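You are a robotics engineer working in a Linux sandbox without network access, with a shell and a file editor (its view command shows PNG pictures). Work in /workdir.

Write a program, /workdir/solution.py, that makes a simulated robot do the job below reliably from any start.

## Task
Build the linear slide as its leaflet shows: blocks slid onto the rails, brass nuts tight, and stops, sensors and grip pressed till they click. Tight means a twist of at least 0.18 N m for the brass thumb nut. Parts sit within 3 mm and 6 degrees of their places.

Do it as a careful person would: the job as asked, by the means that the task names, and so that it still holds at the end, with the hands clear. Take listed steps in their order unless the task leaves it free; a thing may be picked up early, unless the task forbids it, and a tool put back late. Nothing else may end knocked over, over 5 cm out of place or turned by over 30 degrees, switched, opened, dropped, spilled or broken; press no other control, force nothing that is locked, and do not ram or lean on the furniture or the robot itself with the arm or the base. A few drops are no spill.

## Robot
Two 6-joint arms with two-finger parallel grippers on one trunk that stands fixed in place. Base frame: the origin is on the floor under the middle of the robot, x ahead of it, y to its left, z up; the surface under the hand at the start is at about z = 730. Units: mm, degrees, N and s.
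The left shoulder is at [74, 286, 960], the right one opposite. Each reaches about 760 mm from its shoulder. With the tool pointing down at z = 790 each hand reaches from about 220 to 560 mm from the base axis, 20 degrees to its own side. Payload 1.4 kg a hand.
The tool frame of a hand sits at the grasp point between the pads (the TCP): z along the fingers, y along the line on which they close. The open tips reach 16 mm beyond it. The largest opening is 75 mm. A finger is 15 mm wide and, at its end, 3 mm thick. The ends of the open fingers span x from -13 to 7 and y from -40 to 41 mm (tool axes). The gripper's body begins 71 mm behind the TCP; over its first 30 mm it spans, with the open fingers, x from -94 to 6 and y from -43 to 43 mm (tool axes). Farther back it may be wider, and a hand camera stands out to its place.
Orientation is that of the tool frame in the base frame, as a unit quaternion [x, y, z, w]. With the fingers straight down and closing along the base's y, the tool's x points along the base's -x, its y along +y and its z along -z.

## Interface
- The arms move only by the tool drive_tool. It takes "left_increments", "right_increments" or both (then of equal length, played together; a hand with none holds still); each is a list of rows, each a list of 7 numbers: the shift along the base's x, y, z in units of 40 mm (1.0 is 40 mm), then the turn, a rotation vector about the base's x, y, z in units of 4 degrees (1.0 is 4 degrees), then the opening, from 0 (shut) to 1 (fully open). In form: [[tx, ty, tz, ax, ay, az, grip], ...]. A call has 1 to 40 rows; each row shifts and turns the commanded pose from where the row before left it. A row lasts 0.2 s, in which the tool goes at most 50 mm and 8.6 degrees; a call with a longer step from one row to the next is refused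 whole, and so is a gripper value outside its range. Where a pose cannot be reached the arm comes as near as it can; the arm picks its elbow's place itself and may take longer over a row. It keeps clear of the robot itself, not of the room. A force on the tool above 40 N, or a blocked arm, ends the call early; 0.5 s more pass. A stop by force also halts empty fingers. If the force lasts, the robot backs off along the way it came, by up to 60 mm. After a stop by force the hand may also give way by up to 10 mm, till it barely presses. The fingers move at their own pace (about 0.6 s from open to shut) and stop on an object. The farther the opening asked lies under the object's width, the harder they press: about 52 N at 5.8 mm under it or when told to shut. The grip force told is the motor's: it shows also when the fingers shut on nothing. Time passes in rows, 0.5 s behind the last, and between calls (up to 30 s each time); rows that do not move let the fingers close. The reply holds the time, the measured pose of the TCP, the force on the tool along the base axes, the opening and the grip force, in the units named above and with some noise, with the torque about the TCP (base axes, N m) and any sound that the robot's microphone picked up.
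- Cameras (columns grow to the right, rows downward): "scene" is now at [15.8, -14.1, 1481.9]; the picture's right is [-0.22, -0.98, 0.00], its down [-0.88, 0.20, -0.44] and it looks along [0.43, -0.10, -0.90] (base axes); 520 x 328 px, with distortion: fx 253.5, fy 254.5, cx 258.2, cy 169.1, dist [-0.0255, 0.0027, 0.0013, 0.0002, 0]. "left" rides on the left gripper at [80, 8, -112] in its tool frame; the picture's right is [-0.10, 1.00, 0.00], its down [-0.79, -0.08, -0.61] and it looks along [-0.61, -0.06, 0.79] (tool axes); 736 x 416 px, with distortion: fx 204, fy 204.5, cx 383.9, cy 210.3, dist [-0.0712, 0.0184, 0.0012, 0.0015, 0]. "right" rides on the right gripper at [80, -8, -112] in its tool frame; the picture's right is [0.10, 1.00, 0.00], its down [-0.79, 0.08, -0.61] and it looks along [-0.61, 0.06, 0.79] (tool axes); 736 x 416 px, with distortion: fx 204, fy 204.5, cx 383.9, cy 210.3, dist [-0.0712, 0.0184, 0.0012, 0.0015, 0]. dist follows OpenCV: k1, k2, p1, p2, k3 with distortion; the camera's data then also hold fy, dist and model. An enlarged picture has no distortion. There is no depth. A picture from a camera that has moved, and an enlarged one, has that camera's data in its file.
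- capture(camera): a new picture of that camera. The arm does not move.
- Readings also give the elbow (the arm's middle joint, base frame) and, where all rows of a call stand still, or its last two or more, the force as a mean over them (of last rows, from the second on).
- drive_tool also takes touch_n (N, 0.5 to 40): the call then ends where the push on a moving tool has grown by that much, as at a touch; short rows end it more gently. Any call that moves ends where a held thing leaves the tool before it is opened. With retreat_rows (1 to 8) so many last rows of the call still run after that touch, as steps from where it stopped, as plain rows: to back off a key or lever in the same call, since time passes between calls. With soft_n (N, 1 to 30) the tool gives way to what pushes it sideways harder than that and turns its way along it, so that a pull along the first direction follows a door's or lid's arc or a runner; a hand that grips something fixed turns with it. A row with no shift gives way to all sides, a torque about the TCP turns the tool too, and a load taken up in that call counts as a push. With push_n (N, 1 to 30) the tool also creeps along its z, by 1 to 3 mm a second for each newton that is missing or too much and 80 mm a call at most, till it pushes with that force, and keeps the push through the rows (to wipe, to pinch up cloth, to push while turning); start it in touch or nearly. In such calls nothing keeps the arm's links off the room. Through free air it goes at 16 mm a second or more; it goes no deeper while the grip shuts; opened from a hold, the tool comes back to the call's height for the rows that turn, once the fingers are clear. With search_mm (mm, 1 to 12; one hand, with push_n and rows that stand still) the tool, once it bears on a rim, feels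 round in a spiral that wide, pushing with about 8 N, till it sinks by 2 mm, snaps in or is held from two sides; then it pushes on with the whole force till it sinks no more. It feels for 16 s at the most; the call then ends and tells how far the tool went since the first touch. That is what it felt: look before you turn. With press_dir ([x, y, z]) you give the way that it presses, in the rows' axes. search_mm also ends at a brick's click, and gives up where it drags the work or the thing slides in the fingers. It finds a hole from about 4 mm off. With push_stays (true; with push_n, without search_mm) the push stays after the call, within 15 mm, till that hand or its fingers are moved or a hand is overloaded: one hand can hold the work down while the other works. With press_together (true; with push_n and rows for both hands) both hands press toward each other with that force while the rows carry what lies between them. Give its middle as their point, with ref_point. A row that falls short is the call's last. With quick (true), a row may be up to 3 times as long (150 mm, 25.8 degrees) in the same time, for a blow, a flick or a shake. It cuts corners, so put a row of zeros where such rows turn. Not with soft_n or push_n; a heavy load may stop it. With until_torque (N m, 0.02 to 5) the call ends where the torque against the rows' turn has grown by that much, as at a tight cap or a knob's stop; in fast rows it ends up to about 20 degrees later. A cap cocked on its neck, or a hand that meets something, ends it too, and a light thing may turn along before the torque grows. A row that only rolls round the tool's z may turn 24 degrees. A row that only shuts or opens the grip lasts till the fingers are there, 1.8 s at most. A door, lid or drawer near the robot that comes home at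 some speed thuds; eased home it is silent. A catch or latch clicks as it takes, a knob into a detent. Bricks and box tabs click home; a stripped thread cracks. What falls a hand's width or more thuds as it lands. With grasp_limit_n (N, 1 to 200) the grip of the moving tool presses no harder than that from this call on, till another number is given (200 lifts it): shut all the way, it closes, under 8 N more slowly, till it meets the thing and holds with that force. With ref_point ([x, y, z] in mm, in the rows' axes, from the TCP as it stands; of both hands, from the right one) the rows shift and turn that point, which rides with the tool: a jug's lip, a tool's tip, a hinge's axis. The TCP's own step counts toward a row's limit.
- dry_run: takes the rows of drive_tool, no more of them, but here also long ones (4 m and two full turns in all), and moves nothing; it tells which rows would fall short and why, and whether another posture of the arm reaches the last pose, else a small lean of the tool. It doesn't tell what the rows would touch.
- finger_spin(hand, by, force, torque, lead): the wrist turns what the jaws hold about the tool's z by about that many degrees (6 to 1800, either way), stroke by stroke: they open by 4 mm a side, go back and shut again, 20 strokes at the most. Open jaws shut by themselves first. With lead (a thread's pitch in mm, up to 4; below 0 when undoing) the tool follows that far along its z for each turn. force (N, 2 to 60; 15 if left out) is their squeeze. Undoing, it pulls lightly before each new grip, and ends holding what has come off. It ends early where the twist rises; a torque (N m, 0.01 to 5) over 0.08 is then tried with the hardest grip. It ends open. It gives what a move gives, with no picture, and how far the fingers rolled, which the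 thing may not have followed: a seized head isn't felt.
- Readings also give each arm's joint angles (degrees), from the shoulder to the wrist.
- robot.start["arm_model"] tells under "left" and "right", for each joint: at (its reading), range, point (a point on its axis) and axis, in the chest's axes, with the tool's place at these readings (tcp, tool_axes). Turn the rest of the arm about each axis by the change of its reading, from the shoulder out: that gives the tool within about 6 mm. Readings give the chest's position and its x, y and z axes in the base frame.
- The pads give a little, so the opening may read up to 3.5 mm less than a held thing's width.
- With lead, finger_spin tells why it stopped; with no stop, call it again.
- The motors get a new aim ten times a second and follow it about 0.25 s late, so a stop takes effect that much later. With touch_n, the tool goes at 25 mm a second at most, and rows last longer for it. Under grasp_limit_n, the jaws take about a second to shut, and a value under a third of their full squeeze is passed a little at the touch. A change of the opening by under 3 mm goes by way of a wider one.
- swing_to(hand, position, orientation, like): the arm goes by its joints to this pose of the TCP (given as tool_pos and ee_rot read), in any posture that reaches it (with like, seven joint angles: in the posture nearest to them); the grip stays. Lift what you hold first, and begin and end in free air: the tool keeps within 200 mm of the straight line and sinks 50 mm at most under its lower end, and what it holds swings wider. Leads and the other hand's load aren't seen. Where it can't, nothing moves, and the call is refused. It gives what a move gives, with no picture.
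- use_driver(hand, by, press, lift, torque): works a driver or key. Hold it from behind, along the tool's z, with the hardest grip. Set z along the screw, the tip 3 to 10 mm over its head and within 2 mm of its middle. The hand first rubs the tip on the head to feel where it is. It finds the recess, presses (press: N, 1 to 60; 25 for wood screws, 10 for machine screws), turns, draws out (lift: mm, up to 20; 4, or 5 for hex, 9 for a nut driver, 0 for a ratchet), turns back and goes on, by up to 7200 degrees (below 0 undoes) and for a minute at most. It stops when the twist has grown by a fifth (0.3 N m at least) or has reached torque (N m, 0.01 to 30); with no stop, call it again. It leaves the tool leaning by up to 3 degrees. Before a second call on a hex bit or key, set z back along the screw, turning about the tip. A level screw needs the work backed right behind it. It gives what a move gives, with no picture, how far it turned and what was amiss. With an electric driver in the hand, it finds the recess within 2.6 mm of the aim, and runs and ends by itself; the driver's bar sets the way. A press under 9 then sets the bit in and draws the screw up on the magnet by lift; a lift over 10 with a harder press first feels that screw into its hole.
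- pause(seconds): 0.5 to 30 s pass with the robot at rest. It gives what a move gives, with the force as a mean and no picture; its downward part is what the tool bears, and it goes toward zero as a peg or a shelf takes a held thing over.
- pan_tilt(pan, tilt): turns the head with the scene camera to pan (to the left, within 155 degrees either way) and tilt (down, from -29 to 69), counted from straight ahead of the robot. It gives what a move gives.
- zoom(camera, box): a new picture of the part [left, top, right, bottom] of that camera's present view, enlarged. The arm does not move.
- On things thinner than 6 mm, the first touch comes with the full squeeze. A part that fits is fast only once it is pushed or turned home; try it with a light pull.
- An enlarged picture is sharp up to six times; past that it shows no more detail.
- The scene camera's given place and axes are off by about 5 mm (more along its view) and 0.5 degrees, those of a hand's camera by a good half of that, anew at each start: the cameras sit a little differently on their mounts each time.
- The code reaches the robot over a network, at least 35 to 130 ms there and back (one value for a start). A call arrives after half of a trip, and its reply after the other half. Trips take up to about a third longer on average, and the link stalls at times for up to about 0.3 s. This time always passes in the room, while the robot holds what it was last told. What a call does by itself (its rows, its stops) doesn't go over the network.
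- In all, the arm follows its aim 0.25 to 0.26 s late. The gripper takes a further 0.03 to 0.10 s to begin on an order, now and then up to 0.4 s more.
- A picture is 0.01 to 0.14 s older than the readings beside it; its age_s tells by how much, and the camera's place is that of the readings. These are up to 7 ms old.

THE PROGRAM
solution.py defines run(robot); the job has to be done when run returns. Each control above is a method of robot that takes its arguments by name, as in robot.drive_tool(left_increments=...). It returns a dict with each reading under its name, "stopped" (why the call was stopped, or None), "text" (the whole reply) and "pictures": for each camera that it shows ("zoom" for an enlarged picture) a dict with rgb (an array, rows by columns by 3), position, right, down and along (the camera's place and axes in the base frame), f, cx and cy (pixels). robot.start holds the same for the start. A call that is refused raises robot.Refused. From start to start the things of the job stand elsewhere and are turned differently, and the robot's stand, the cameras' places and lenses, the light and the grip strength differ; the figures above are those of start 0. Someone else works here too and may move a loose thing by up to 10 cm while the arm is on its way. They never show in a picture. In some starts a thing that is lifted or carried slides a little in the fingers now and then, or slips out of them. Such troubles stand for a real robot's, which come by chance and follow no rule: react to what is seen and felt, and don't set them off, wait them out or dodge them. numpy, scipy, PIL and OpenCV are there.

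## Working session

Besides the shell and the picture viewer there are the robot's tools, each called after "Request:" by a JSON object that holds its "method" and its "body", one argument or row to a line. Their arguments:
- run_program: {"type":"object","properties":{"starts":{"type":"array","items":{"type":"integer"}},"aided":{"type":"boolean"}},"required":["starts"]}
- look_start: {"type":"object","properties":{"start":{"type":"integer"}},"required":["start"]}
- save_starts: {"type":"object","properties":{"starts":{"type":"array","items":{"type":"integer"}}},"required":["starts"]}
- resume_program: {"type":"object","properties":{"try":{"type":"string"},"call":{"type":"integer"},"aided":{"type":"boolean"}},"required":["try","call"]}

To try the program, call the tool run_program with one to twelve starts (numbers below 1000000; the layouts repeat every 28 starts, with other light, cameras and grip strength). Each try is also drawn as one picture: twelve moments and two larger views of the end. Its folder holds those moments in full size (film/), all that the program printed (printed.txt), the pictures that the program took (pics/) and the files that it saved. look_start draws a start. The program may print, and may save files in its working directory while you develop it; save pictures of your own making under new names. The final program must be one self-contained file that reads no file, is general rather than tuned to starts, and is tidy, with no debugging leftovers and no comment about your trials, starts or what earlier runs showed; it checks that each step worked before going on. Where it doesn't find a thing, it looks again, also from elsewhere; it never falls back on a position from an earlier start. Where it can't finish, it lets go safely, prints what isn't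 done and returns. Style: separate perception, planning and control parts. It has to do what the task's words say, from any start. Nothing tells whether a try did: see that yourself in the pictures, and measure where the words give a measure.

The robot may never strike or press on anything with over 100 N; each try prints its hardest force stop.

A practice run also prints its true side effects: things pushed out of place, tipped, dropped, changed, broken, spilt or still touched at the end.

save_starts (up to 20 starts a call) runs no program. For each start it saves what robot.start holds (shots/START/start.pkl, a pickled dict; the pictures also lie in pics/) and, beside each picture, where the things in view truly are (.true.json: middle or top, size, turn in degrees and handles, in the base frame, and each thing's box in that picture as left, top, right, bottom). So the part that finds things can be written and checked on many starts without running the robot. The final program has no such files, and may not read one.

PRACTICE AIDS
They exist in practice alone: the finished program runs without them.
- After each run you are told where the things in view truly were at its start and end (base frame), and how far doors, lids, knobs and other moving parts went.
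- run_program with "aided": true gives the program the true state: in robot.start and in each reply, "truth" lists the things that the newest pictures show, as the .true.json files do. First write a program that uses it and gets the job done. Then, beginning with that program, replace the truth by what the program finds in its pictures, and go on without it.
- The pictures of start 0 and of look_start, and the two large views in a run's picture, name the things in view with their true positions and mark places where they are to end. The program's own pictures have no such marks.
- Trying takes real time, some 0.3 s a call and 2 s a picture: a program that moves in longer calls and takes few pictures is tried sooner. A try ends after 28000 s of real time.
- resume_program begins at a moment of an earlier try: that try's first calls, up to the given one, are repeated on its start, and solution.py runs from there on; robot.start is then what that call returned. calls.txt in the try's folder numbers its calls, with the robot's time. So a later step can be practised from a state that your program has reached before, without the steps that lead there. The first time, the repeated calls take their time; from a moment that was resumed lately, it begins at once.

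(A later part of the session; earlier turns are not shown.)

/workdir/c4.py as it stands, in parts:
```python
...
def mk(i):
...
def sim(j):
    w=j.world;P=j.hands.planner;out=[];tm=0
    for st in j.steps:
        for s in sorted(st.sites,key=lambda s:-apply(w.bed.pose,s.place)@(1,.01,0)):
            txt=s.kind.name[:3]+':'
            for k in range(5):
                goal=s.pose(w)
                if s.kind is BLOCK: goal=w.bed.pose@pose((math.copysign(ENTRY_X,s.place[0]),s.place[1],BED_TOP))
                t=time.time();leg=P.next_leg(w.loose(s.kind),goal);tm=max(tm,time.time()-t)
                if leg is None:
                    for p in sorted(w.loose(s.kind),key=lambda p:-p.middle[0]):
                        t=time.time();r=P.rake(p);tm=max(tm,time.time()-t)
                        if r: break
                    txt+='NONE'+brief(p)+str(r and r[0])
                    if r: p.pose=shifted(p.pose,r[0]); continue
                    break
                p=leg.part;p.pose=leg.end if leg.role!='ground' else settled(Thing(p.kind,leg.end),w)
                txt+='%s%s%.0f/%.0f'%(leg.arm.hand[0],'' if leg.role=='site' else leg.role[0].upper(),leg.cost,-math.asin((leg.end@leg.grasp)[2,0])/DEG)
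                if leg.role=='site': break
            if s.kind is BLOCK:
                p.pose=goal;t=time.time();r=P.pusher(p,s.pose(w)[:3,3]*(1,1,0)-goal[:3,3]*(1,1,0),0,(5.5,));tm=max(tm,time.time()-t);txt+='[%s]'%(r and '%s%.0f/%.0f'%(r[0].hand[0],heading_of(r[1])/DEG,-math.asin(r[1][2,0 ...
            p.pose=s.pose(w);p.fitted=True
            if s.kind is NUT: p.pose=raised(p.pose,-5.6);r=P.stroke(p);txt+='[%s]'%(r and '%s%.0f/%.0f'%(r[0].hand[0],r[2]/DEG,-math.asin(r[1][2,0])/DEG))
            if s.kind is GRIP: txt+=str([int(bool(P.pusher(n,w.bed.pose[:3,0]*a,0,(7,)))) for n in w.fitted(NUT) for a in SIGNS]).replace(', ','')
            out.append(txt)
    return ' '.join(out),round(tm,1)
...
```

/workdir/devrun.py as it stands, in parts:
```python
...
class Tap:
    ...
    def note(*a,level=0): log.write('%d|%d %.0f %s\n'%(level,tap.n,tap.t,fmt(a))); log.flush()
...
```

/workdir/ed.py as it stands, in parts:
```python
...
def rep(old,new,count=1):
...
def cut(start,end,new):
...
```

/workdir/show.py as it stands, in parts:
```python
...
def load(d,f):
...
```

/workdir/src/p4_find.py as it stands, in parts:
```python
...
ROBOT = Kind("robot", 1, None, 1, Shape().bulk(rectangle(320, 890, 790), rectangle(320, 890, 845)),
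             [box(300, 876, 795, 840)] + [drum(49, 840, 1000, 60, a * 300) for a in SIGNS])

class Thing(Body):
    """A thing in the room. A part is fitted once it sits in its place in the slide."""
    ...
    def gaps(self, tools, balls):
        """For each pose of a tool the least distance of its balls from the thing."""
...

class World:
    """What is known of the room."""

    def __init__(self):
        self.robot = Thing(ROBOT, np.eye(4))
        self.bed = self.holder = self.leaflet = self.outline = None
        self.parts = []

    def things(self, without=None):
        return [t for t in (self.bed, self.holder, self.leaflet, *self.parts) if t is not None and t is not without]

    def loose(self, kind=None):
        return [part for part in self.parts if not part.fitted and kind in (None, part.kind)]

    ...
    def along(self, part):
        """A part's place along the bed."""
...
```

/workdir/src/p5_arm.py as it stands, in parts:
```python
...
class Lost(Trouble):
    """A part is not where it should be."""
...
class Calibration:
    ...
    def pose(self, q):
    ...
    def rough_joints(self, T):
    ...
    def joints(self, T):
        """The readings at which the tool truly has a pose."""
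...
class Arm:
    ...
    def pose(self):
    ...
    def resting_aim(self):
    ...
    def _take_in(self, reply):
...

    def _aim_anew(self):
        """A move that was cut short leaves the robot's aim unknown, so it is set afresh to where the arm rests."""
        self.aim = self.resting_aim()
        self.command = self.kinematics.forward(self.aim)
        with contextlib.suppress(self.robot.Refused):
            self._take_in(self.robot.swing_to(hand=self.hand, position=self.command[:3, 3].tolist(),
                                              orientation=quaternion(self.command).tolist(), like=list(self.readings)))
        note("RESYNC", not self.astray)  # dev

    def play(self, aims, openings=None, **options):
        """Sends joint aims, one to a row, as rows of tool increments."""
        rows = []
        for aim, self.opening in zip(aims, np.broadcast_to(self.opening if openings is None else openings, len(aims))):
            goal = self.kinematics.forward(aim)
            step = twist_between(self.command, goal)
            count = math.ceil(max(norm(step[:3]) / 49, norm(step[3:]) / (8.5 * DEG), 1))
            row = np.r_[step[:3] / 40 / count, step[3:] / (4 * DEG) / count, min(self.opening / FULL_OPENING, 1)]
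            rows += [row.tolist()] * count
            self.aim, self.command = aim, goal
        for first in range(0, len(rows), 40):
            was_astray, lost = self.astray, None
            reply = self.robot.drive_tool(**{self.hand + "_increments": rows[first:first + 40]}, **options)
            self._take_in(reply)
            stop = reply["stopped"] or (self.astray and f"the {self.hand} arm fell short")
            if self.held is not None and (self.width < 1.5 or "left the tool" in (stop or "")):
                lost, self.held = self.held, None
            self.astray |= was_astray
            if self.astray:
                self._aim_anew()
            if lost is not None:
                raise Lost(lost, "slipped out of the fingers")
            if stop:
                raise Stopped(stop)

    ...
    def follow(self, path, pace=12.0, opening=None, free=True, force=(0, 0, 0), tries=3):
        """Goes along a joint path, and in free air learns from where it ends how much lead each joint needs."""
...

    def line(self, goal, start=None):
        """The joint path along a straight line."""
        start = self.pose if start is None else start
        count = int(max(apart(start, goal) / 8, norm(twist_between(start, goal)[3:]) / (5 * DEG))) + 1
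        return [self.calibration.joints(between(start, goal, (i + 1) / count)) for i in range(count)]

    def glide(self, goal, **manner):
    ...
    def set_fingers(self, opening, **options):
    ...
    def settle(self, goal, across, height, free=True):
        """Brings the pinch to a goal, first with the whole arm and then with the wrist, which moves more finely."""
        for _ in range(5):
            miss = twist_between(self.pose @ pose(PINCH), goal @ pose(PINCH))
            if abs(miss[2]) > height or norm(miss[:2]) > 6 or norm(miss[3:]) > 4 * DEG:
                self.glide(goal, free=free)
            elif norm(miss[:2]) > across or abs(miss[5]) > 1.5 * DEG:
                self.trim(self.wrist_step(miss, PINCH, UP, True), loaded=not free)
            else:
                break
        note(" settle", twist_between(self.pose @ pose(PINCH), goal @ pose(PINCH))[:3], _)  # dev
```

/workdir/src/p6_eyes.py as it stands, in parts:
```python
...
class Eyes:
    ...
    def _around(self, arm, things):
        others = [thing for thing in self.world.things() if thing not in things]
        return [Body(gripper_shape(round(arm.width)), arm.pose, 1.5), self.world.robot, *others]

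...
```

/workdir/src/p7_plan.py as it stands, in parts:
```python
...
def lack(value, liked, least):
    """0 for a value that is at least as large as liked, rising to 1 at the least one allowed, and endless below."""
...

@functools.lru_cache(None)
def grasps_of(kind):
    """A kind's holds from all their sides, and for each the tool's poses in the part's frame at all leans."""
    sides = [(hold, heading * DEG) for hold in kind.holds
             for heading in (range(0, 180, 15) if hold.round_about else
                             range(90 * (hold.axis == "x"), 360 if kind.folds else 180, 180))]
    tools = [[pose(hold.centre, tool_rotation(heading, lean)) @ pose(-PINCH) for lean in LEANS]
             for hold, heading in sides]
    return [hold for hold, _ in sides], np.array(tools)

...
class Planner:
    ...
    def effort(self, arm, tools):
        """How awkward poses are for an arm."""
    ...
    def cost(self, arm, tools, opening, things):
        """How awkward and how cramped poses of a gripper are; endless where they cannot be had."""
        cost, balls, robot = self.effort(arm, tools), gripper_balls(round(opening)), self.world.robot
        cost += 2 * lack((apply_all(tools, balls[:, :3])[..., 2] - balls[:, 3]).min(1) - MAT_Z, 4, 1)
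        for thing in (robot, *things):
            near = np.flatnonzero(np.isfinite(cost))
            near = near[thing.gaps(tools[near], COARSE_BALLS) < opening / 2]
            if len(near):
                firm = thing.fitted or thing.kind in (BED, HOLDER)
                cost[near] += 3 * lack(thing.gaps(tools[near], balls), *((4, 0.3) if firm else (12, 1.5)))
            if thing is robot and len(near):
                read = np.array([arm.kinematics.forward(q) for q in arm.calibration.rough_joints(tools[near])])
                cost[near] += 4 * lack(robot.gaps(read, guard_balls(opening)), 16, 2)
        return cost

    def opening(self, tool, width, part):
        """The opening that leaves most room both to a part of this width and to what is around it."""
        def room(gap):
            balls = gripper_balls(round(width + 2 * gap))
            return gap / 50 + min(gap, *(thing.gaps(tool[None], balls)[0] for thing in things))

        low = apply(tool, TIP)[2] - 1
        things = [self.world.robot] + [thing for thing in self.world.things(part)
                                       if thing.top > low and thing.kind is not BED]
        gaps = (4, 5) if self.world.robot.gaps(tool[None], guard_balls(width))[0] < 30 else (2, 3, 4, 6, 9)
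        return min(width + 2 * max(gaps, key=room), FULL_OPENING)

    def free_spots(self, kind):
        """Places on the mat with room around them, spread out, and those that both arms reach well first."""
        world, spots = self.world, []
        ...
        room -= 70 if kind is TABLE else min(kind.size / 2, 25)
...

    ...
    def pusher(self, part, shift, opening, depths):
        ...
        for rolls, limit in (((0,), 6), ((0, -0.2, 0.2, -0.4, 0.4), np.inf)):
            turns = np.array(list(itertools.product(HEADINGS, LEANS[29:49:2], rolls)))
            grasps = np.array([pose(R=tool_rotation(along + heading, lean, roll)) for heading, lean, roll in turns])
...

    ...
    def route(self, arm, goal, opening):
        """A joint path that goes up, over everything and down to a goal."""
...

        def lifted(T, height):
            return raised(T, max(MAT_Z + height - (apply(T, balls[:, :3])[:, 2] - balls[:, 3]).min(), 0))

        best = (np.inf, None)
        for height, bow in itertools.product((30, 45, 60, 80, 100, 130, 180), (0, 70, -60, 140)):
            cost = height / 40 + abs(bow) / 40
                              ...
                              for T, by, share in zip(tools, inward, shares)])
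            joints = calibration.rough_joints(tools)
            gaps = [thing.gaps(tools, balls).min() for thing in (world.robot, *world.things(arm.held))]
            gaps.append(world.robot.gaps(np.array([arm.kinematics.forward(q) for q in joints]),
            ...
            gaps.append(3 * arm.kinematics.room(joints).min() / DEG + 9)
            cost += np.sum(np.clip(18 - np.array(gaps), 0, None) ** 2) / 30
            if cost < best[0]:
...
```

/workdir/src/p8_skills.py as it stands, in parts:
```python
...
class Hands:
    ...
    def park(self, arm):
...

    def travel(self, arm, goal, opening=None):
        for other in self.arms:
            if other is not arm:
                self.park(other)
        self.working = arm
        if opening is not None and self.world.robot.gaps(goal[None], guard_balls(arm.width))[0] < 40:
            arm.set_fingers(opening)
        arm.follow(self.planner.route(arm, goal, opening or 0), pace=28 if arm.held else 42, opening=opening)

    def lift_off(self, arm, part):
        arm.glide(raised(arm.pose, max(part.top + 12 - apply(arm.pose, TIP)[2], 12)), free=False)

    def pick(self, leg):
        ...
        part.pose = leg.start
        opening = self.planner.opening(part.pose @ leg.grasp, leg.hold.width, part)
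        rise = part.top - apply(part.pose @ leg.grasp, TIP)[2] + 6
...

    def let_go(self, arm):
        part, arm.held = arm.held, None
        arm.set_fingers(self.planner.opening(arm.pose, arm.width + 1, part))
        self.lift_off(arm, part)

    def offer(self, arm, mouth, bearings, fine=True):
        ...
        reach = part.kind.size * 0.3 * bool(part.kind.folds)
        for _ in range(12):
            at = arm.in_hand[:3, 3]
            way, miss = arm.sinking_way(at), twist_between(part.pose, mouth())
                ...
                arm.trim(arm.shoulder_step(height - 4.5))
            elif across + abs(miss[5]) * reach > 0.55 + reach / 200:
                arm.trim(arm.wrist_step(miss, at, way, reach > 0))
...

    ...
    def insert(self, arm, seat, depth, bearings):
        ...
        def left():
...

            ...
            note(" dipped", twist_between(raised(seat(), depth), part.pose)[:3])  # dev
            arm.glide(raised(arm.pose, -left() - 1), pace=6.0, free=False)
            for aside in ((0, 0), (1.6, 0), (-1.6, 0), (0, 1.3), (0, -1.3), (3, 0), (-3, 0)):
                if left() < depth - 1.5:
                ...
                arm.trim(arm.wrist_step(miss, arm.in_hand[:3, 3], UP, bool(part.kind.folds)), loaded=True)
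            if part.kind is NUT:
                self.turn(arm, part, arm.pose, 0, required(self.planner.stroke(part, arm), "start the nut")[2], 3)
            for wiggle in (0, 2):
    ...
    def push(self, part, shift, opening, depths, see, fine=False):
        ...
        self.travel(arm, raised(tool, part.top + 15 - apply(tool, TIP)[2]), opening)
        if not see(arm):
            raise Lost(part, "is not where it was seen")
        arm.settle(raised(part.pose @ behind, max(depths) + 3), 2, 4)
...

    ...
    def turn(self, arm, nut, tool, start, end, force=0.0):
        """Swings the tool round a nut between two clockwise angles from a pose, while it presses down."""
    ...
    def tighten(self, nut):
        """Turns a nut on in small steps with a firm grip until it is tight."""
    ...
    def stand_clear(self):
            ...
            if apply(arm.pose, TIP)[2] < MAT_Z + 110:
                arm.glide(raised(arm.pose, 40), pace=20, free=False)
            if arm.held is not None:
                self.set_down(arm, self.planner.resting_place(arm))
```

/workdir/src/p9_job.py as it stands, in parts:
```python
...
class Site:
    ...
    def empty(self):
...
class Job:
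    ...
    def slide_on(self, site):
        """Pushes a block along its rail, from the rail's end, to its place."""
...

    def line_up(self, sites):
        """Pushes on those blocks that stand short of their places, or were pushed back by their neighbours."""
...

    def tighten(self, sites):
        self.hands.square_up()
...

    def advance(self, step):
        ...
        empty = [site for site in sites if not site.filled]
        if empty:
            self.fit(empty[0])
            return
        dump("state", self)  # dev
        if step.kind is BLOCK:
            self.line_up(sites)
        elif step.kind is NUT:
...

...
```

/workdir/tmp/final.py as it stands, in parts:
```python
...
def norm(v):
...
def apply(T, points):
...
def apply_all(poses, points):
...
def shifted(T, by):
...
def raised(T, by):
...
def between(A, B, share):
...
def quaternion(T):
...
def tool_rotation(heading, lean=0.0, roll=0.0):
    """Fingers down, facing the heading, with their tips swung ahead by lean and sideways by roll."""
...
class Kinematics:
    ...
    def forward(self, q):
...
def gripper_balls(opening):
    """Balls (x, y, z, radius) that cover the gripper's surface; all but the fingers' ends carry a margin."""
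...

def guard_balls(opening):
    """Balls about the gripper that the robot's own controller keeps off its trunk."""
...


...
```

```bash
cd /workdir; cp -r src old/src_021; cat > tmp/e30.py <<'EOF'
from ed import *
# 1 desync
cut('    def _aim_anew(self):','    def play(self','''    def aim_anew(self):
        """Sets the robot's aim afresh to where the arm rests; any stop or shortfall leaves that aim unknown."""
        aim = self.resting_aim()
        command = self.kinematics.forward(aim)
        try:
            self._take_in(self.robot.swing_to(hand=self.hand, position=command[:3, 3].tolist(),
                                              orientation=quaternion(command).tolist(), like=list(self.readings)))
        except self.robot.Refused:
            note("RESYNC refused", self.astray)  # dev
            if not self.astray:
                return
            aim, command = self.q, self.kinematics.forward(self.q)
        note("RESYNC", not self.astray, (self.resting_aim() - aim) / DEG, level=int(not self.astray and norm(self.resting_aim() - aim) < 0.3 * DEG))  # dev
        self.aim, self.command = aim, command

''')
rep('self._aim_anew()','self.aim_anew()')
cut('    def travel(self, arm, goal, opening=None):','    def lift_off','''    def travel(self, arm, goal, opening=None):
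        if arm is not self.working:
            self.park(self.working)
            self.working = arm
            arm.aim_anew()
        if opening is not None and arm.trunk_gaps(goal[None], arm.width)[0] < 40:
            arm.set_fingers(opening)
        arm.follow(self.planner.route(arm, goal, opening or 0), pace=28 if arm.held else 42, opening=opening)
        arm.aim_anew()

''')
# 2 guard
cut('def guard_balls(opening):',None,'''@functools.lru_cache(None)
def guard_balls(opening):
    """Balls about the gripper that the robot's own controller keeps off its trunk."""
    balls = [(86, 0, -123, 32), (-44, 0, -110, 58), (-44, 0, -170, 43)]
    for a in SIGNS:
        finger = [(x, a * (opening / 2 + y), z, 17) for x, y, z in ((4, 23.5, -59), (-91, 23.5, -59), (4, 1.5, 10.5))]
        balls += [ball for ends in itertools.combinations(finger, 2) for ball in np.linspace(*ends, 5)]
    return np.array(balls)
''')
rep('[box(300, 876, 795, 840)]','[box(300, 876, 798, 853)]')
rep('''    def line(self, goal, start=None):
        """The joint path along a straight line."""
''','''    def trunk_gaps(self, tools, opening):
        """How far poses are from those that the controller refuses as too near the trunk. It goes by its readings."""
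        read = np.array([self.kinematics.forward(q) for q in self.calibration.rough_joints(tools)])
        return TRUNK.gaps(read, guard_balls(round(opening)))

    def skirting(self, T):
        """A pose over the mat, moved ahead as far as it takes to pass the trunk."""
        margin = min(0.6 * (apply(T, TIP)[2] - MAT_Z - 12), 18)
        for _ in range(4 if T[0, 3] < 350 else 0):
            T = shifted(T, (max(margin - self.trunk_gaps(T[None], self.width)[0], 0), 0, 0))
        return T

    def line(self, goal, start=None):
        """The joint path along a straight line."""
''')
rep('return [self.calibration.joints(between(start, goal, (i + 1) / count)) for i in range(count)]','return [self.calibration.joints(self.skirting(between(start, goal, (i + 1) / count))) for i in range(count)]')
rep('''which moves more finely."""
        for _ in range(5):''','''which moves more finely."""
        goal = self.skirting(goal)
        for _ in range(5):''')
rep('''class World:
    """What is known of the room."""

    def __init__(self):
        self.robot = Thing(ROBOT, np.eye(4))
''','''TRUNK = Thing(ROBOT, np.eye(4))


class World:
    """What is known of the room."""

    def __init__(self):
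''')
cut('        cost, balls, robot = self.effort(arm, tools)','    def opening(self','''        cost, balls = self.effort(arm, tools), gripper_balls(round(opening))
        cost += 2 * lack((apply_all(tools, balls[:, :3])[..., 2] - balls[:, 3]).min(1) - MAT_Z, 4, 1)
        for thing in things:
            near = np.flatnonzero(np.isfinite(cost))
            near = near[thing.gaps(tools[near], COARSE_BALLS) < opening / 2]
            if len(near):
                firm = thing.fitted or thing.kind in (BED, HOLDER)
                cost[near] += 3 * lack(thing.gaps(tools[near], balls), *((4, 0.3) if firm else (12, 1.5)))
        near = np.flatnonzero(np.isfinite(cost) & (TRUNK.gaps(tools, COARSE_BALLS) < opening / 2 + 40))
        if len(near):
            cost[near] += 4 * lack(np.minimum(*(arm.trunk_gaps(raised(tools[near], z), opening) for z in (0, 18))), 28, 10)
        return cost

''')
cut('    def opening(self, tool, width, part):','    def free_spots','''    def opening(self, arm, tool, width, part):
        """The opening that leaves most room both to a part of this width and to what is around it."""
        def room(gap):
            balls = gripper_balls(round(width + 2 * gap))
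            return gap / 50 + min(gap, max(arm.trunk_gaps(tool[None], width + 2 * gap)[0] - 16, 4 - gap / 25),
                                  *(thing.gaps(tool[None], balls)[0] for thing in things))

        low = apply(tool, TIP)[2] - 1
        things = [thing for thing in self.world.things(part) if thing.top > low and thing.kind is not BED]
        return min(width + 2 * max((2, 3, 4, 6, 9), key=room), FULL_OPENING)

''')
rep('self.planner.opening(part.pose','self.planner.opening(arm, part.pose')
rep('self.planner.opening(arm.pose','self.planner.opening(arm, arm.pose')
rep('LEANS[29:49:2]','LEANS[25:49:2]')
cut('        def lifted(T, height):','        best = (np.inf, None)','''        def lifted(T, height):
            lowest = (apply(T, balls[:, :3])[:, 2] - balls[:, 3]).min()
            return arm.skirting(raised(T, max(MAT_Z + height - lowest, 0)))

''')
cut('            joints = calibration.rough_joints(tools)\n','            cost += np.sum(np.clip(18','''            gaps = [thing.gaps(tools, balls).min() for thing in (TRUNK, *world.things(arm.held))]
            gaps.append(arm.trunk_gaps(tools, opening).min() + 4)
            gaps.append(3 * arm.kinematics.room(calibration.rough_joints(tools)).min() / DEG + 9)
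''')
rep('self.world.robot, *others]','TRUNK, *others]')
rep('''                arm.glide(raised(arm.pose, 40), pace=20, free=False)
''','''                ahead = 30 if arm.trunk_gaps(arm.pose[None], arm.width)[0] < 20 else 0
                arm.glide(shifted(arm.pose, (ahead, 0, 40)), pace=20, free=False)
''')
# 3 insert
rep('''        for _ in range(12):
            at = arm.in_hand[:3, 3]''','''        for attempt in range(16):
            at = arm.in_hand[:3, 3]''')
rep('> 0.55 + reach / 200:','> 0.45 + reach / 200 + attempt / 20:')
rep('''            arm.glide(raised(arm.pose, -left() - 1), pace=6.0, free=False)
            for aside''','''            if left() > depth - 1.5:
                arm.dip(8)
            for aside''')
rep('''            if part.kind is NUT:
                self.turn(arm, part, arm.pose, 0,''','''            if 0 < left() < depth - 1.5:
                arm.glide(raised(arm.pose, -left() - 1), pace=6.0, free=False)
            if part.kind is NUT:
                self.turn(arm, part, arm.pose, 0,''')
# 4 line-up
cut('    def line_up(self, sites):','    def tighten(self, sites):','''    def line_up(self):
        """Pushes on those blocks that stand short of their places, or were pushed back by their neighbours."""
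        sites = [site for step in self.steps for site in step.sites if site.kind is BLOCK]
        for attempt in range(8):
            site = max(sites, key=lambda site: abs(self.world.along(site.part)))
            if abs(self.world.along(site.part)) < BLOCK_X + 0.8 + attempt / 15:
                break
            self.slide_on(site)

''')
EOF
python tmp/e30.py 2>&1 || PYTHONPATH=. python tmp/e30.py; grep -n "world.robot\|\.robot\b" src/p4_find.py src/p7_plan.py src/p3_view.py; sed -n 110,376p src/p4_find.py
```

```text
src/p4_find.py:237:        self.others = [body for body in (world.robot, world.leaflet, *screens) if body is not None]
    return raised(at, world.ground(part.middle) - apply(at, part.shape.corners)[:, 2].min())


def stitch(wide, tiles, box_, zoom):
    """One large view of a box of a wide view, from enlarged tiles of it."""
    size = (int((box_[2] - box_[0]) * zoom), int((box_[3] - box_[1]) * zoom))
    focal, centre = wide.focal[0] * zoom, (wide.centre - box_[:2]) * zoom
    grid = np.stack(np.meshgrid(np.arange(size[0]), np.arange(size[1])), -1).astype(np.float32)
    rays = np.dstack([(grid - centre) / focal, np.ones(size[::-1])]) * 1000
    coarse = cv2.remap(wide.rgb, wide.pixels(rays).astype(np.float32), None, cv2.INTER_LINEAR).astype(np.float32)
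    total, weight = coarse * 1e-3, np.full(size[::-1], 1e-3, np.float32)
    to_rays = np.linalg.inv([[focal, 0, centre[0]], [0, focal, centre[1]], [0, 0, 1]])
    for tile in tiles:
        lens = np.array([[tile.focal[0], 0, tile.centre[0]], [0, tile.focal[1], tile.centre[1]], [0, 0, 1]])
        warp = lens @ tile.told[:3, :3].T @ wide.told[:3, :3] @ to_rays
        ramps = [np.minimum(np.arange(n), np.arange(n)[::-1]).clip(1, 20) - 1.0 for n in (tile.height, tile.width)]
        image, share = (cv2.warpPerspective(a.astype(np.float32), warp, size, flags=mode | cv2.WARP_INVERSE_MAP)
                        for a, mode in ((tile.rgb, cv2.INTER_CUBIC), (np.outer(*ramps), cv2.INTER_LINEAR)))
        if np.any(share > 0):
            total += image * share[..., None] * np.median(coarse[share > 0] / (image[share > 0] + 0.5))
            weight += share
    right, down, along, position = wide.told[:3].T
    return View({"rgb": np.clip(total / weight[..., None], 0, 255), "f": focal, "cx": centre[0], "cy": centre[1],
                 "right": right, "down": down, "along": along, "position": position})


def colour_masks(view):
    """Classes of colour, judged against the green mat so that light and colour cast do not matter."""
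    image = cv2.GaussianBlur(view.rgb.astype(np.float32), (0, 0), 0.8) + 2
    r, g, b = np.moveaxis(image, 2, 0)
    greenish = (g > 1.08 * r) & (g > 1.04 * b) & (g < 1.4 * r) & (g > 55)
    if greenish.mean() > 0.02:
        r, g, b = np.moveaxis(image * (MAT_RGB / np.median(image[greenish], 0)).astype(np.float32), 2, 0)
    level = (r + g + b) / MAT_RGB.sum()
    return {"red": (r > 1.55 * g) & (r > 1.55 * b) & (g < 1.45 * b),
            "yellow": (g > 1.45 * b) & (r > 0.95 * g) & (r < 1.55 * g) & (g - b > 1.2 * (r - g)),
            "wood": (r > 1.17 * g) & (r < 1.6 * g) & (g > 1.2 * b) & (g - b < 1.6 * (r - g)),
            "blue": (b > 1.6 * r) & (b > 1.3 * g),
            "green": (g > 1.45 * r) & (g > 1.35 * b),
            "light": (r > 1.25 * MAT_RGB[0]) & (g < 1.11 * r) & (r < 1.12 * b),
            "white": r > 1.75 * MAT_RGB[0],
            "dark": (level < 0.72) & (g < 1.06 * b) & (b < 1.45 * r) & (r < 1.3 * g) | (level < 0.4),
            "mat": (g > 1.08 * r) & (g > 1.06 * b) & (g < 1.45 * r) & (level > 0.5)}


def blobs(mask, least):
    """The pixels of each patch of a mask with at least so many of them, the largest first."""
    _, labels, stats, _ = cv2.connectedComponentsWithStats(mask.astype(np.uint8), connectivity=4)
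    for i in np.argsort(-stats[1:, 4]) + 1:
        x, y, w, h, area = stats[i]
        if area >= least:
            yield np.argwhere(labels[y:y + h, x:x + w] == i)[:, ::-1] + (x, y)


def fill(image, pixels, value):
    hull = cv2.convexHull(np.round(np.clip(pixels, -3000, 5000) * 16).astype(np.int32))
    cv2.fillConvexPoly(image, hull, value, shift=4)


def silhouette(view, body):
    image = np.zeros((view.height, view.width), np.uint8)
    for corners, _ in body.shape.patches:
        fill(image, view.project(apply(body.pose, corners)), 1)
    return cv2.dilate(image, np.ones((5, 5))) > 0


def coarse_spots(view):
    """The points of the mat's plane, or points far off, at every sixth pixel."""
    grid = np.stack(np.meshgrid(np.arange(0, view.width, 6), np.arange(0, view.height, 6)), -1) + 2.5
    rays, eye = unit(view.rays(grid)), view.pose[:3, 3]
    return (eye + rays * (MAT_Z - eye[2]) / np.minimum(rays[:, 2:], -0.03)).reshape(*grid.shape[:2], 3)


def hidden_by(view, bodies):
    """Where bodies, which may reach behind the camera, hide the mat."""
    spots = coarse_spots(view)
    hidden = np.zeros(spots.shape[:2], np.uint8)
    for body in bodies:
        back = inv(body.pose)
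        hidden |= body.shape.hides(apply(back, view.pose[:3, 3]), apply(back, spots.reshape(-1, 3)),
                                   body.blur).reshape(hidden.shape)
    return cv2.resize(hidden * 255, None, fx=6, fy=6)[:view.height, :view.width] > 0


def mat_outline(view):
    """The mat's outline on the floor plan, from the large green patches of a view."""
    mask = cv2.morphologyEx(colour_masks(view)["mat"].astype(np.uint8), cv2.MORPH_OPEN, np.ones((5, 5)))
    found = list(blobs(mask, 0.08 * max(mask.sum(), 2000)))
    if not found:
        return None
    spots = view.on_level(np.vstack(found)[::7], MAT_Z)[:, :2]
    under_robot = spots[spots[:, 0] < 215] - (70, 0)
    return cv2.convexHull(np.vstack([spots, under_robot]).astype(np.float32))


def over_mat(view, world, margin):
    """Where a view looks at the mat, at least a margin inside of its outline."""
    spots = coarse_spots(view)
    inside = np.array([[world.on_mat(spot) for spot in row] for row in spots], np.float32)
    return cv2.resize(inside, None, fx=6, fy=6)[:view.height, :view.width] > margin


def find_leaflet(view, world):
    """The leaflet's board, by the line on which the largest white patch over the mat stands."""
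    over, masks = over_mat(view, world, 5), colour_masks(view)
    pale = (view.rgb[..., 2] > 1.3 * np.median(view.rgb[masks["mat"]][:, 2])) & ~masks["mat"]
    for pixels in blobs(pale & over, 0.04 * over.sum()):
        spots = view.on_level(pixels[::3], MAT_Z)[:, :2]
        spots = spots[np.argsort(spots[:, 0])]
        foot = spots[np.unique(np.round(spots[:, 1] / 4), return_index=True)[1]]
        lines = [(a, unit(b - a)) for a, b in zip(foot, foot[25:])]
        near = [np.abs((foot - a) @ (d[1], -d[0])) < 3 for a, d in lines]
        if near and max(n.sum() for n in near) > 45:
            foot = foot[max(near, key=np.sum)]
            along, width = foot[0] - foot[-1], norm(foot[0] - foot[-1]) + 12
            shape = Shape().bulk(rectangle(width, 10, 0, y=2), rectangle(width, 10, 290, y=95))
            kind = Kind("leaflet", 1, None, 1, shape, [box(width, 200, 0, 90, y=100), box(width, 180, 90, 290, y=110)])
            return Thing(kind, flat_pose(*(foot[0] + foot[-1]) / 2, MAT_Z, math.atan2(along[1], along[0])))
    return None


class Finder:
    """Explains the coloured patches of a view by things that rest on the mat or on the bed."""

    def __init__(self, view, world, known, screens=()):
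        self.view, self.world, self.masks = view, world, colour_masks(view)
        self.masks["light"] &= self.masks["white"] | over_mat(view, world, 0)
        self.others = [body for body in (world.robot, world.leaflet, *screens) if body is not None]
        self.unknown = hidden_by(view, self.others)
        for mask in self.masks.values():
            mask &= ~self.unknown
        for thing in known:
            if thing is not world.leaflet and thing.in_view(view):
                self._account_for(thing)

    def _account_for(self, thing):
        covered = silhouette(self.view, thing)
        for colour in (thing.kind.colour, "light", "dark")[:1 if thing.kind is BED else 3]:
            self.masks[colour] &= ~covered
        if thing.kind.size < 100:
            self.unknown |= covered
        self.others.append(thing)

    def find(self, wanted):
        """The best things of each kind, up to the numbers wanted."""
        found = []
        for colour in dict.fromkeys(kind.colour for kind, count in wanted.items() if count > 0):
            kinds = [kind for kind in wanted if kind.colour == colour]
            for pixels in itertools.islice(blobs(self.masks[colour], 20), 25):
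                for _ in range(4):
                    pixels = pixels[self.masks[colour][pixels[:, 1], pixels[:, 0]]]
                    thing = self._explain(pixels, kinds) if len(pixels) >= 20 else None
                    if thing is None:
                        break
                    found.append(thing)
                    self._account_for(thing)
        found.sort(key=lambda thing: -thing.score)
        return [thing for kind, count in wanted.items() for thing in [t for t in found if t.kind is kind][:count]]

    def _explain(self, pixels, kinds):
        view = self.view
        pixel = pixels[np.argmin(np.sum((pixels - pixels.mean(0)) ** 2, 1))]
        spot = view.on_level([pixel], MAT_Z + 20)[0]
        if self.world.on_mat(spot) < -45:
            return None
        area = len(pixels) / view.scale_at(spot) ** 2
        things = []
        for kind in kinds:
            if not 1.2 * kind.size < area < 3 * kind.size ** 2:
                continue
            for rest in kind.rests:
                guesses = []
                for yaw in self._yaws(kind, rest, pixels):
                    at = self._placed(kind, rest, yaw, pixel)
                    score, _, shift = self._match(kind, at, 0.55)
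                    guesses.append((score, self._placed(kind, rest, yaw, pixel + shift)))
                guesses.sort(key=lambda guess: -guess[0])
                things += [Thing(kind, at, score) for score, at in guesses[:2] if score > 0.3]
        floor = max([thing.score for thing in things], default=0) - 0.25
        things = [self._refined(thing) for thing in things if thing.score > floor]
        best = max(things, key=lambda thing: thing.score, default=None)
        return best if best is not None and best.score > 0.66 and self.world.on_mat(best.middle) > -30 else None

    def _yaws(self, kind, rest, pixels):
        upright = abs(rest[2, 2]) > 0.99
        if upright and kind.folds == 0:
            return [0.0]
        period = 360 // kind.folds if upright else 360
        if kind.size < 100:
            return np.arange(0, period, 20) * DEG
        spots = self.view.on_level(cv2.convexHull(pixels.astype(np.int32)), MAT_Z + 12)[:, :2]
        return (cv2.minAreaRect(spots.astype(np.float32))[2] + np.arange(0, period, 90)) * DEG

    def _placed(self, kind, rest, yaw, pixel):
        """The resting pose whose middle shows at a pixel."""
        height, level = apply(rest, kind.middle)[2], MAT_Z
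        if kind.size < 180:
            for rise in (47.0, BED_TOP):
                spot = self.view.on_level([pixel], MAT_Z + rise + height)[0]
                if abs(self.world.ground(spot) - MAT_Z - rise) < 6:
                    level = self.world.ground(spot)
                    break
        if kind is STOP and rest[2, 2] > 0.9 and self.world.holder is not None:
            hanging = MAT_Z + HOLDER_TOP - PIN_LENGTH
            if self.world.holder.distance(self.view.on_level([pixel], hanging + height)[0] - 15 * UP) < 11:
                level = hanging
        spot = self.view.on_level([pixel], level + height)[0]
        return flat_pose(spot[0], spot[1], level, yaw) @ rest

    def _match(self, kind, at, reach):
        """Agreement of a kind's colour pattern with the view, its share in sight, and its best shift in pixels."""
        view, middle = self.view, apply(at, kind.middle)
        size = kind.size * view.scale_at(middle)
        shrink = min(1.5, (50 if kind.size < 100 else 130) / size)
        half, pad = int(0.75 * size * shrink) + 5, int(reach * size * shrink)
        centre, to_camera = view.project(middle), inv(view.pose) @ at
        patches = [(apply(to_camera, corners), tint) for corners, tint in kind.shape.patches]
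        paint = np.zeros((2 * half + 1,) * 2, np.uint8)
        for local, tint in sorted(patches, key=lambda patch: (patch[1] != 0, -norm(patch[0].mean(0)))):
            fill(paint, (view.pixels(local) - centre) * shrink + half, tint + 2)
        sure = cv2.erode((paint == 3).astype(np.float32), np.ones((3, 3)))
        ring = cv2.dilate((paint > 0).astype(np.float32), np.ones((7, 7))) * (paint == 0)
        other = cv2.erode((paint == 1).astype(np.float32), np.ones((2, 2)))
        pattern = (sure / (sure.sum() + 1) - 0.6 * ring / (ring.sum() + 1) - 0.4 * other / (other.sum() + 25))
        window = np.array([[shrink, 0, half + pad - centre[0] * shrink], [0, shrink, half + pad - centre[1] * shrink]])
        x, y = np.clip(centre - (half + pad) / shrink - 2, 0, (view.width - 2, view.height - 2)).astype(int)
        crop = np.s_[y:y + int(2 * (half + pad) / shrink) + 6, x:x + int(2 * (half + pad) / shrink) + 6]
        window[:, 2] += (x * shrink, y * shrink)
        signs = np.where(self.masks[kind.colour][crop], 1, self.unknown[crop] - 1.0).astype(np.float32)
        signs = cv2.warpAffine(signs, window, (2 * (half + pad) + 1,) * 2)
        _, score, _, (x, y) = cv2.minMaxLoc(cv2.matchTemplate(signs, pattern, cv2.TM_CCORR))
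        known = signs[y:y + len(paint), x:x + len(paint)] != 0
        weight = max(np.abs(pattern)[known].sum(), 0.6 * np.abs(pattern).sum())
        return score / weight, sure[known].sum() / (sure.sum() + 1), np.array([x - pad, y - pad]) / shrink

    def _refined(self, guess):
        kind, upright = guess.kind, tilt_of(guess.pose) < 0.1
        cov = slack((1.5 + kind.size / 60,) * 2 + (0,), (0, 0, 9 if kind.size < 100 else 2))
        fit = locate(self.view, [guess], self.others, guess.middle, cov)
        at = fit.motion @ guess.pose
        agreement, share, _ = self._match(kind, at, 0)
        doubt = 0 if upright else {STOP: 0.0, GRIP: 0.2}.get(kind, 0.06)
        return Thing(kind, at, (agreement + fit.support) / 2 - doubt - max(0.65 - share, 0))


def bar_reads_forward(view, at):
    """Above 0 if the scale bar's figures, its darkest marks, lie on the side of its -y."""
    across = np.arange(-5.5, 5.6, 0.5)
    grid = np.stack(np.meshgrid(np.arange(-52, 52, 0.5), across, [14.0]), -1)[:, :, 0]
    face = cv2.remap(view.rgb, view.project(apply(at, grid)).astype(np.float32), None, cv2.INTER_LINEAR).mean(2)
    darkness = np.percentile(face, 90, axis=1) - np.percentile(face, 15, axis=1)
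    return -float(darkness @ np.sign(across) / (darkness.sum() + 1e-6))


def read_layout(view, world):
    """Finds the bed, the leaflet and the holder, and corrects the view's pose so that the bed lies flat."""
    world.leaflet = find_leaflet(view, world)
    beds = Finder(view, world, world.things()).find({BED: 1})
    if not beds:
        return False
    ways = [Thing(BED, beds[0].pose @ pose(R=rot_z(yaw))) for yaw in (0, math.pi)]
    fits = [locate(view, [bed], [], bed.middle, slack((4, 3, 7), (0.5, 0.5, 1))) for bed in ways]
    bed, fit = max(zip(ways, fits), key=lambda pair: pair[1].support)
    seen = fit.motion @ bed.pose
    world.bed = Thing(BED, flat_pose(seen[0, 3], seen[1, 3], MAT_Z, yaw_of(seen)))
    view.pose = world.bed.pose @ inv(seen) @ view.pose
    world.leaflet = find_leaflet(view, world)
```

```bash
cd /workdir; cat > tmp/e31.py <<'EOF'
from ed import *
rep('(world.robot, world.leaflet, *screens)','(TRUNK, world.leaflet, *screens)')
rep('''        if not see(arm):
            raise Lost(part, "is not where it was seen")''','''        if not (see(arm) or part.fitted):
            raise Lost(part, "is not where it was seen")''')
rep('''        if not see(arm):
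            raise Lost(part, "did not go''','''        if not (see(arm) or part.fitted):
            raise Lost(part, "did not go''')
rep('self.line_up(sites)','self.line_up()')
rep('''        if empty:
            self.fit(empty[0])''','''        if empty:
            if step.kind is TABLE and empty[0].part is None:
                self.line_up()
            self.fit(empty[0])''')
EOF
PYTHONPATH=. python tmp/e31.py; export OMP_NUM_THREADS=1; cat dev.py; sed -i "s/            if s.kind is GRIP: txt/            if s.kind is STOP and len(w.fitted(STOP))==4: txt+=str([(lambda r:r and '%s%.0f\/%.0f'%(r[0].hand[0],heading_of(r[1])\/DEG,-math.asin(r[1][2,0])\/DEG))(P.pusher(n,w.bed.pose[:3,0]*-np.sign(w.along(n))*2,0,(5.5,))) for n in w.fitted(BLOCK)])\n            if s.kind is GRIP: txt/" c4.py; (timeout 550 python c4.py 0 1 5 > tmp/a.txt 2>&1 &  timeout 550 python c4.py 7 8 10 > tmp/b.txt 2>&1; wait); cat tmp/a.txt tmp/b.txt
```

```text
import json,pickle,sys,glob,os,time
from PIL import Image
for f in sorted(glob.glob('/workdir/src/p*.py')): exec(compile(open(f).read(),f,'exec'))
np.set_printoptions(precision=2,suppress=True,linewidth=170)
def load_pic(png):
    d=json.load(open(png[:-4]+'.json')); d['rgb']=np.array(Image.open(png).convert('RGB')); return d
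def save(im,name='m'): Image.fromarray(im).save(f'/workdir/tmp/{name}.png')
def overlay(v,bodies,others=(),k=1,im=None,col=(255,0,255),sp=4):
    if im is None: im=cv2.resize(v.rgb,None,fx=k,fy=k,interpolation=cv2.INTER_CUBIC)
    p,t,w=edge_samples(v,bodies,others,sp)
    for x,y in (v.project(p)+.5)*k-.5: cv2.circle(im,(int(round(x)),int(round(y))),0 if k==1 else 1,col,-1)
    return im
def brief(t): return '%s(%d,%d,%d|%d,%d|%.2f)'%(t.kind.name[:6],*t.middle,round(yaw_of(t.pose)/DEG),round(tilt_of(t.pose)/DEG),t.score)
def note(*a,level=0): print(*a)
def dump(*a): pass
0 rai:r1/15 rai:NONErail(202,23,736|88,0|1.00)[29.97 -1.27  0.  ]r1/10 blo:r2/30[l-0/5] blo:r1/10[r-0/5] blo:r1/15[l-0/5] blo:r4/-25[r-0/5] sto:l0/10 sto:r0/10 sto:r4/-20 sto:NONEstop(210,-242,741|26,90|1.00)[54.84 -4.14  0.  ]rG11/0r5/55['r-0/5', 'l-0/5', 'l-0/5', 'r-0/5'] tab:l0/10 nut:r1/10[l195/10] nut:rG8/-15r1/10[r195/5] nut:rG9/-20l1/10[r180/10] nut:rG11/-20r1/10[r195/10] gri:l0/10[11111111] blu:l1/15 yel:NONEyellow(165,281,742|103,0|1.00)None sca:l3/10 24.3
1 rai:r4/15 rai:NONErail(182,204,736|87,0|1.00)None blo:r3/40[l-0/5] blo:r1/10[r-0/5] blo:r2/25[l-0/5] blo:r4/-25[r-0/5] sto:r1/25 sto:r0/10 sto:r0/15 sto:r3/-5['l-0/5', 'r-0/5', 'l-0/5', 'r-0/5'] tab:l0/10 nut:l1/10[l195/5] nut:r1/10[l195/10] nut:r1/10[l195/10] nut:rG9/-20l1/10[r180/10] gri:lG14/45r5/65[11111111] blu:l1/15 yel:l4/15 sca:l3/-0 3.3
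5 rai:r1/15 rai:r4/15 blo:r3/40[l0/5] blo:r1/10[r0/5] blo:r2/25[l0/5] blo:r1/10[r0/5] sto:l0/15 sto:r0/10 sto:r0/15 sto:r6/-10['l0/5', 'r0/5', 'r0/5', 'l0/5'] tab:l0/10 nut:l2/25[l195/5] nut:r1/10[r195/10] nut:rG9/-25l0/10[l195/10] nut:rG10/-15l1/10[l180/10] gri:l3/-10[11111111] blu:l2/15 yel:l1/20 sca:l2/10 0.7
7 rai:r1/15 rai:r1/10 blo:r3/35[l-2/25] blo:r1/10[r-2/5] blo:r4/15[l-2/15] blo:r9/55[r-2/5] sto:r1/20 sto:r0/10 sto:r0/10 sto:r0/10['r-2/25', 'r-2/5', 'r-2/5', 'r-2/5'] tab:l1/30 nut:r2/20[r120/20] nut:r1/10[r195/10] nut:r3/35[r195/5] nut:NONEnut(666,-294,737|0,0|1.00)[-47.63 -27.5    0.  ]r2/25[r195/5] gri:lG14/50r5/65[11111111] yel:l1/10 blu:l2/25 sca:lG8/10r3/20 2.7
8 rai:r1/10 rai:l9/20 blo:r1/20[l0/15] blo:r1/10[r0/5] blo:r1/10[l0/5] blo:r1/10[r0/5] sto:r0/15 sto:r0/10 sto:r1/10 sto:r5/50['r0/5', 'r0/5', 'r0/5', 'r0/15'] tab:l0/15 nut:r1/10[r195/5] nut:r1/10[r195/5] nut:r1/10[r195/10] nut:rG10/-20r1/10[r195/5] gri:lG14/50r5/65[11111111] blu:l2/25 yel:lG11/-20r1/15 sca:l3/-0 1.7
10 rai:r1/15 rai:r5/5 blo:r3/40[l-1/5] blo:r1/10[r-1/5] blo:l4/15[l-1/5] blo:r2/-0[r-1/5] sto:r1/25 sto:r0/10 sto:r0/15 sto:r1/20['r-1/5', 'r-1/5', 'l-1/5', 'l-1/5'] tab:l0/10 nut:r2/25[l195/5] nut:r1/10[l195/10] nut:r0/10[l195/10] nut:rG10/-25l1/10[r180/10] gri:l0/10[11111111] blu:l3/-0 yel:NONEyellow(167,197,742|117,0|1.00)None sca:l2/-0 29.4
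```

```bash
cd /workdir; export OMP_NUM_THREADS=1; cat > c13.py <<'EOF'
from c4 import *
j=mk(0);P=j.hands.planner
for name,pt,op in (('yellow0 behind',(150,281,748),9),('yellow0 on',(165,281,745),36),('y10',(152,197,748),9),('y10 on',(167,197,745),36),('rail1',(168,204,738),45),('mid',(150,0,748),9),('mid',(150,100,748),9)):
    arm=j.hands.arms[0]; out=[]
    turns=np.array(list(itertools.product(HEADINGS,np.arange(-75,76,5)*DEG,np.arange(-45,46,15)*DEG)))
    tools=np.array([pose(pt,tool_rotation(*t))@pose(-TIP) for t in turns])
    e=P.effort(arm,tools); ok=np.isfinite(e)
    g=np.full(len(e),-99.);g[ok]=np.minimum(*(arm.trunk_gaps(raised(tools[ok],z),op) for z in(0,18)))
    print(name)
    for roll in (0,15,30,45):
        m=np.flatnonzero(ok&(np.abs(np.abs(turns[:,2])/DEG-roll)<1))
        print('  ',roll,[('%.0f/%.0f/%.0f'%tuple(turns[i]/DEG),round(g[i]),round(float(e[i]),1)) for i in m[np.argsort(-g[m])[:5]]])
EOF
python c13.py; python - <<'EOF'
from dev import *
W=pickle.load(open('tmp/worlds.pkl','rb'))
print(W.keys() if hasattr(W,'keys') else len(W))
import glob
for s in range(28):
    f=glob.glob(f'shots/{s}/pics/*.true.json'); seen={}
    for x in f:
        d=json.load(open(x))
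        for t in (d if isinstance(d,list) else d.get('things',d)):
            p=t.get('middle') or t.get('top')
            if p and p[0]<215 and p[2]>725: seen[t['name']]=[round(v) for v in p]
    print(s,len(f),seen)
EOF
```

```text
yellow0 behind
   0 [('0/-75/0', 10, 6.4), ('-15/-75/0', 10, 6.5), ('15/-75/0', 10, 5.9), ('0/-70/0', 10, 5.1), ('0/-65/0', 9, 4.3)]
   15 [('-30/-75/15', 9, 6.4), ('30/-75/-15', 9, 5.3), ('15/-75/-15', 9, 6.0), ('-15/-75/15', 9, 6.7), ('45/-75/-15', 9, 4.6)]
   30 [('30/-75/-30', 8, 5.7), ('-30/-75/30', 8, 6.9), ('-15/-75/30', 8, 7.3), ('15/-75/-30', 8, 6.5), ('0/-75/30', 8, 7.2)]
   45 [('0/-75/-45', 7, 8.2), ('15/-75/-45', 7, 7.5), ('15/-75/45', 7, 7.8), ('-30/-75/45', 7, 7.9), ('30/-75/-45', 7, 6.5)]
yellow0 on
   0 [('0/-75/0', 18, 7.6), ('0/-70/0', 18, 6.0), ('0/-65/0', 17, 4.8), ('0/-60/0', 17, 4.0), ('0/-55/0', 16, 3.6)]
   15 [('-30/-75/15', 19, 7.5), ('30/-75/-15', 19, 6.2), ('-30/-70/15', 19, 5.9), ('30/-70/-15', 19, 5.0), ('15/-75/-15', 17, 7.2)]
   30 [('-45/-75/30', 18, 7.1), ('45/-75/-30', 18, 5.5), ('-30/-75/30', 16, 8.1), ('30/-75/-30', 16, 6.7), ('-30/-70/30', 15, 6.5)]
   45 [('30/-75/-45', 12, 7.7), ('-30/-70/45', 12, 7.7), ('30/-70/-45', 12, 6.2), ('30/-65/-45', 11, 5.1), ('-30/-65/45', 11, 6.3)]
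y10
   0 [('0/-75/0', 10, 7.9), ('15/-75/0', 10, 6.0), ('0/-70/0', 10, 6.1), ('15/-70/0', 10, 4.8), ('-15/-70/0', 10, 7.6)]
   15 [('30/-75/-15', 10, 4.6), ('45/-75/-15', 10, 4.4), ('15/-75/-15', 9, 6.0), ('0/-75/-15', 9, 7.9), ('30/-70/-15', 9, 4.3)]
   30 [('30/-75/-30', 8, 4.8), ('15/-75/-30', 8, 6.4), ('15/-75/30', 8, 7.1), ('30/-70/-30', 8, 4.3), ('15/-70/-30', 8, 5.0)]
   45 [('15/-75/-45', 8, 7.3), ('30/-75/-45', 8, 5.3), ('30/-75/45', 8, 6.1), ('0/-70/-45', 7, 7.6), ('15/-70/-45', 7, 5.6)]
y10 on
   0 [('0/-70/0', 19, 7.2), ('0/-65/0', 18, 5.5), ('0/-60/0', 18, 4.3), ('0/-55/0', 17, 3.6), ('0/-50/0', 17, 3.3)]
   15 [('30/-75/-15', 20, 5.1), ('30/-70/-15', 19, 4.3), ('15/-75/-15', 19, 7.1), ('15/-70/-15', 18, 5.4), ('30/-65/-15', 18, 4.2)]
   30 [('45/-75/-30', 20, 4.5), ('30/-75/-30', 18, 5.4), ('30/-70/-30', 17, 4.5), ('30/-65/-30', 17, 4.3), ('30/-60/-30', 16, 4.1)]
   45 [('30/-75/-45', 14, 6.2), ('30/-70/-45', 14, 4.8), ('30/-65/-45', 13, 4.4), ('15/-70/-45', 12, 6.6), ('15/-65/-45', 11, 5.1)]
rail1
   0 [('0/-70/0', 25, 6.9), ('0/-65/0', 25, 5.3), ('0/-60/0', 24, 4.2), ('0/-55/0', 24, 3.6), ('0/-50/0', 23, 3.3)]
   15 [('30/-75/-15', 27, 5.1), ('30/-70/-15', 26, 4.3), ('45/-75/-15', 24, 4.4), ('15/-75/-15', 24, 6.9), ('30/-65/-15', 24, 4.1)]
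   30 [('45/-75/-30', 23, 4.4), ('30/-75/-30', 23, 5.4), ('30/-70/-30', 22, 4.4), ('30/-65/-30', 22, 4.2), ('15/-75/-30', 20, 7.5)]
   45 [('30/-75/-45', 18, 6.1), ('30/-70/-45', 18, 4.8), ('15/-70/-45', 16, 6.5), ('30/-65/-45', 15, 4.4), ('15/-65/-45', 15, 5.0)]
mid
   0 [('15/-70/0', 9, 7.3), ('30/-75/0', 8, 4.9), ('15/-65/0', 7, 5.1), ('30/-70/0', 7, 4.8), ('45/-75/0', 6, 5.6)]
   15 [('30/-75/-15', 9, 4.9), ('45/-75/-15', 9, 6.0), ('30/-70/-15', 9, 4.9), ('15/-70/-15', 8, 5.9), ('15/-65/-15', 8, 4.5)]
   30 [('30/-75/-30', 8, 5.2), ('30/-70/-30', 8, 5.0), ('15/-70/-30', 7, 5.3), ('15/-65/-30', 7, 4.7), ('30/-75/30', 7, 7.0)]
   45 [('30/-75/-45', 7, 6.0), ('15/-70/-45', 7, 5.5), ('30/-70/-45', 6, 5.7), ('15/-65/-45', 6, 4.8), ('0/-60/-45', 5, 5.2)]
mid
   0 [('15/-75/0', 10, 7.3), ('0/-65/0', 9, 6.7), ('15/-70/0', 9, 5.4), ('30/-75/0', 8, 4.7), ('0/-60/0', 8, 4.9)]
   15 [('30/-75/-15', 9, 4.6), ('15/-75/-15', 9, 7.0), ('45/-75/-15', 9, 4.8), ('30/-70/-15', 9, 4.6), ('15/-75/15', 9, 8.2)]
   30 [('30/-75/-30', 8, 4.7), ('15/-75/-30', 8, 7.4), ('30/-70/-30', 8, 4.7), ('15/-70/-30', 7, 5.1), ('15/-70/30', 7, 8.2)]
   45 [('15/-75/-45', 7, 8.5), ('30/-75/-45', 7, 5.0), ('30/-75/45', 7, 6.9), ('15/-70/-45', 7, 5.7), ('0/-65/-45', 7, 6.9)]
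dict_keys([1, 0, 2, 3, 4, 5, 6, 7, 8, 9, 10, 11])
0 3 {}
1 3 {}
2 3 {}
3 3 {}
4 3 {}
5 3 {}
6 3 {}
7 3 {}
8 3 {}
9 3 {}
10 3 {}
11 3 {}
12 3 {}
13 3 {}
14 3 {}
15 3 {}
16 3 {}
17 3 {}
18 3 {}
19 3 {}
20 3 {}
21 3 {}
22 3 {}
23 3 {}
24 3 {}
25 3 {}
26 3 {}
27 3 {}
```

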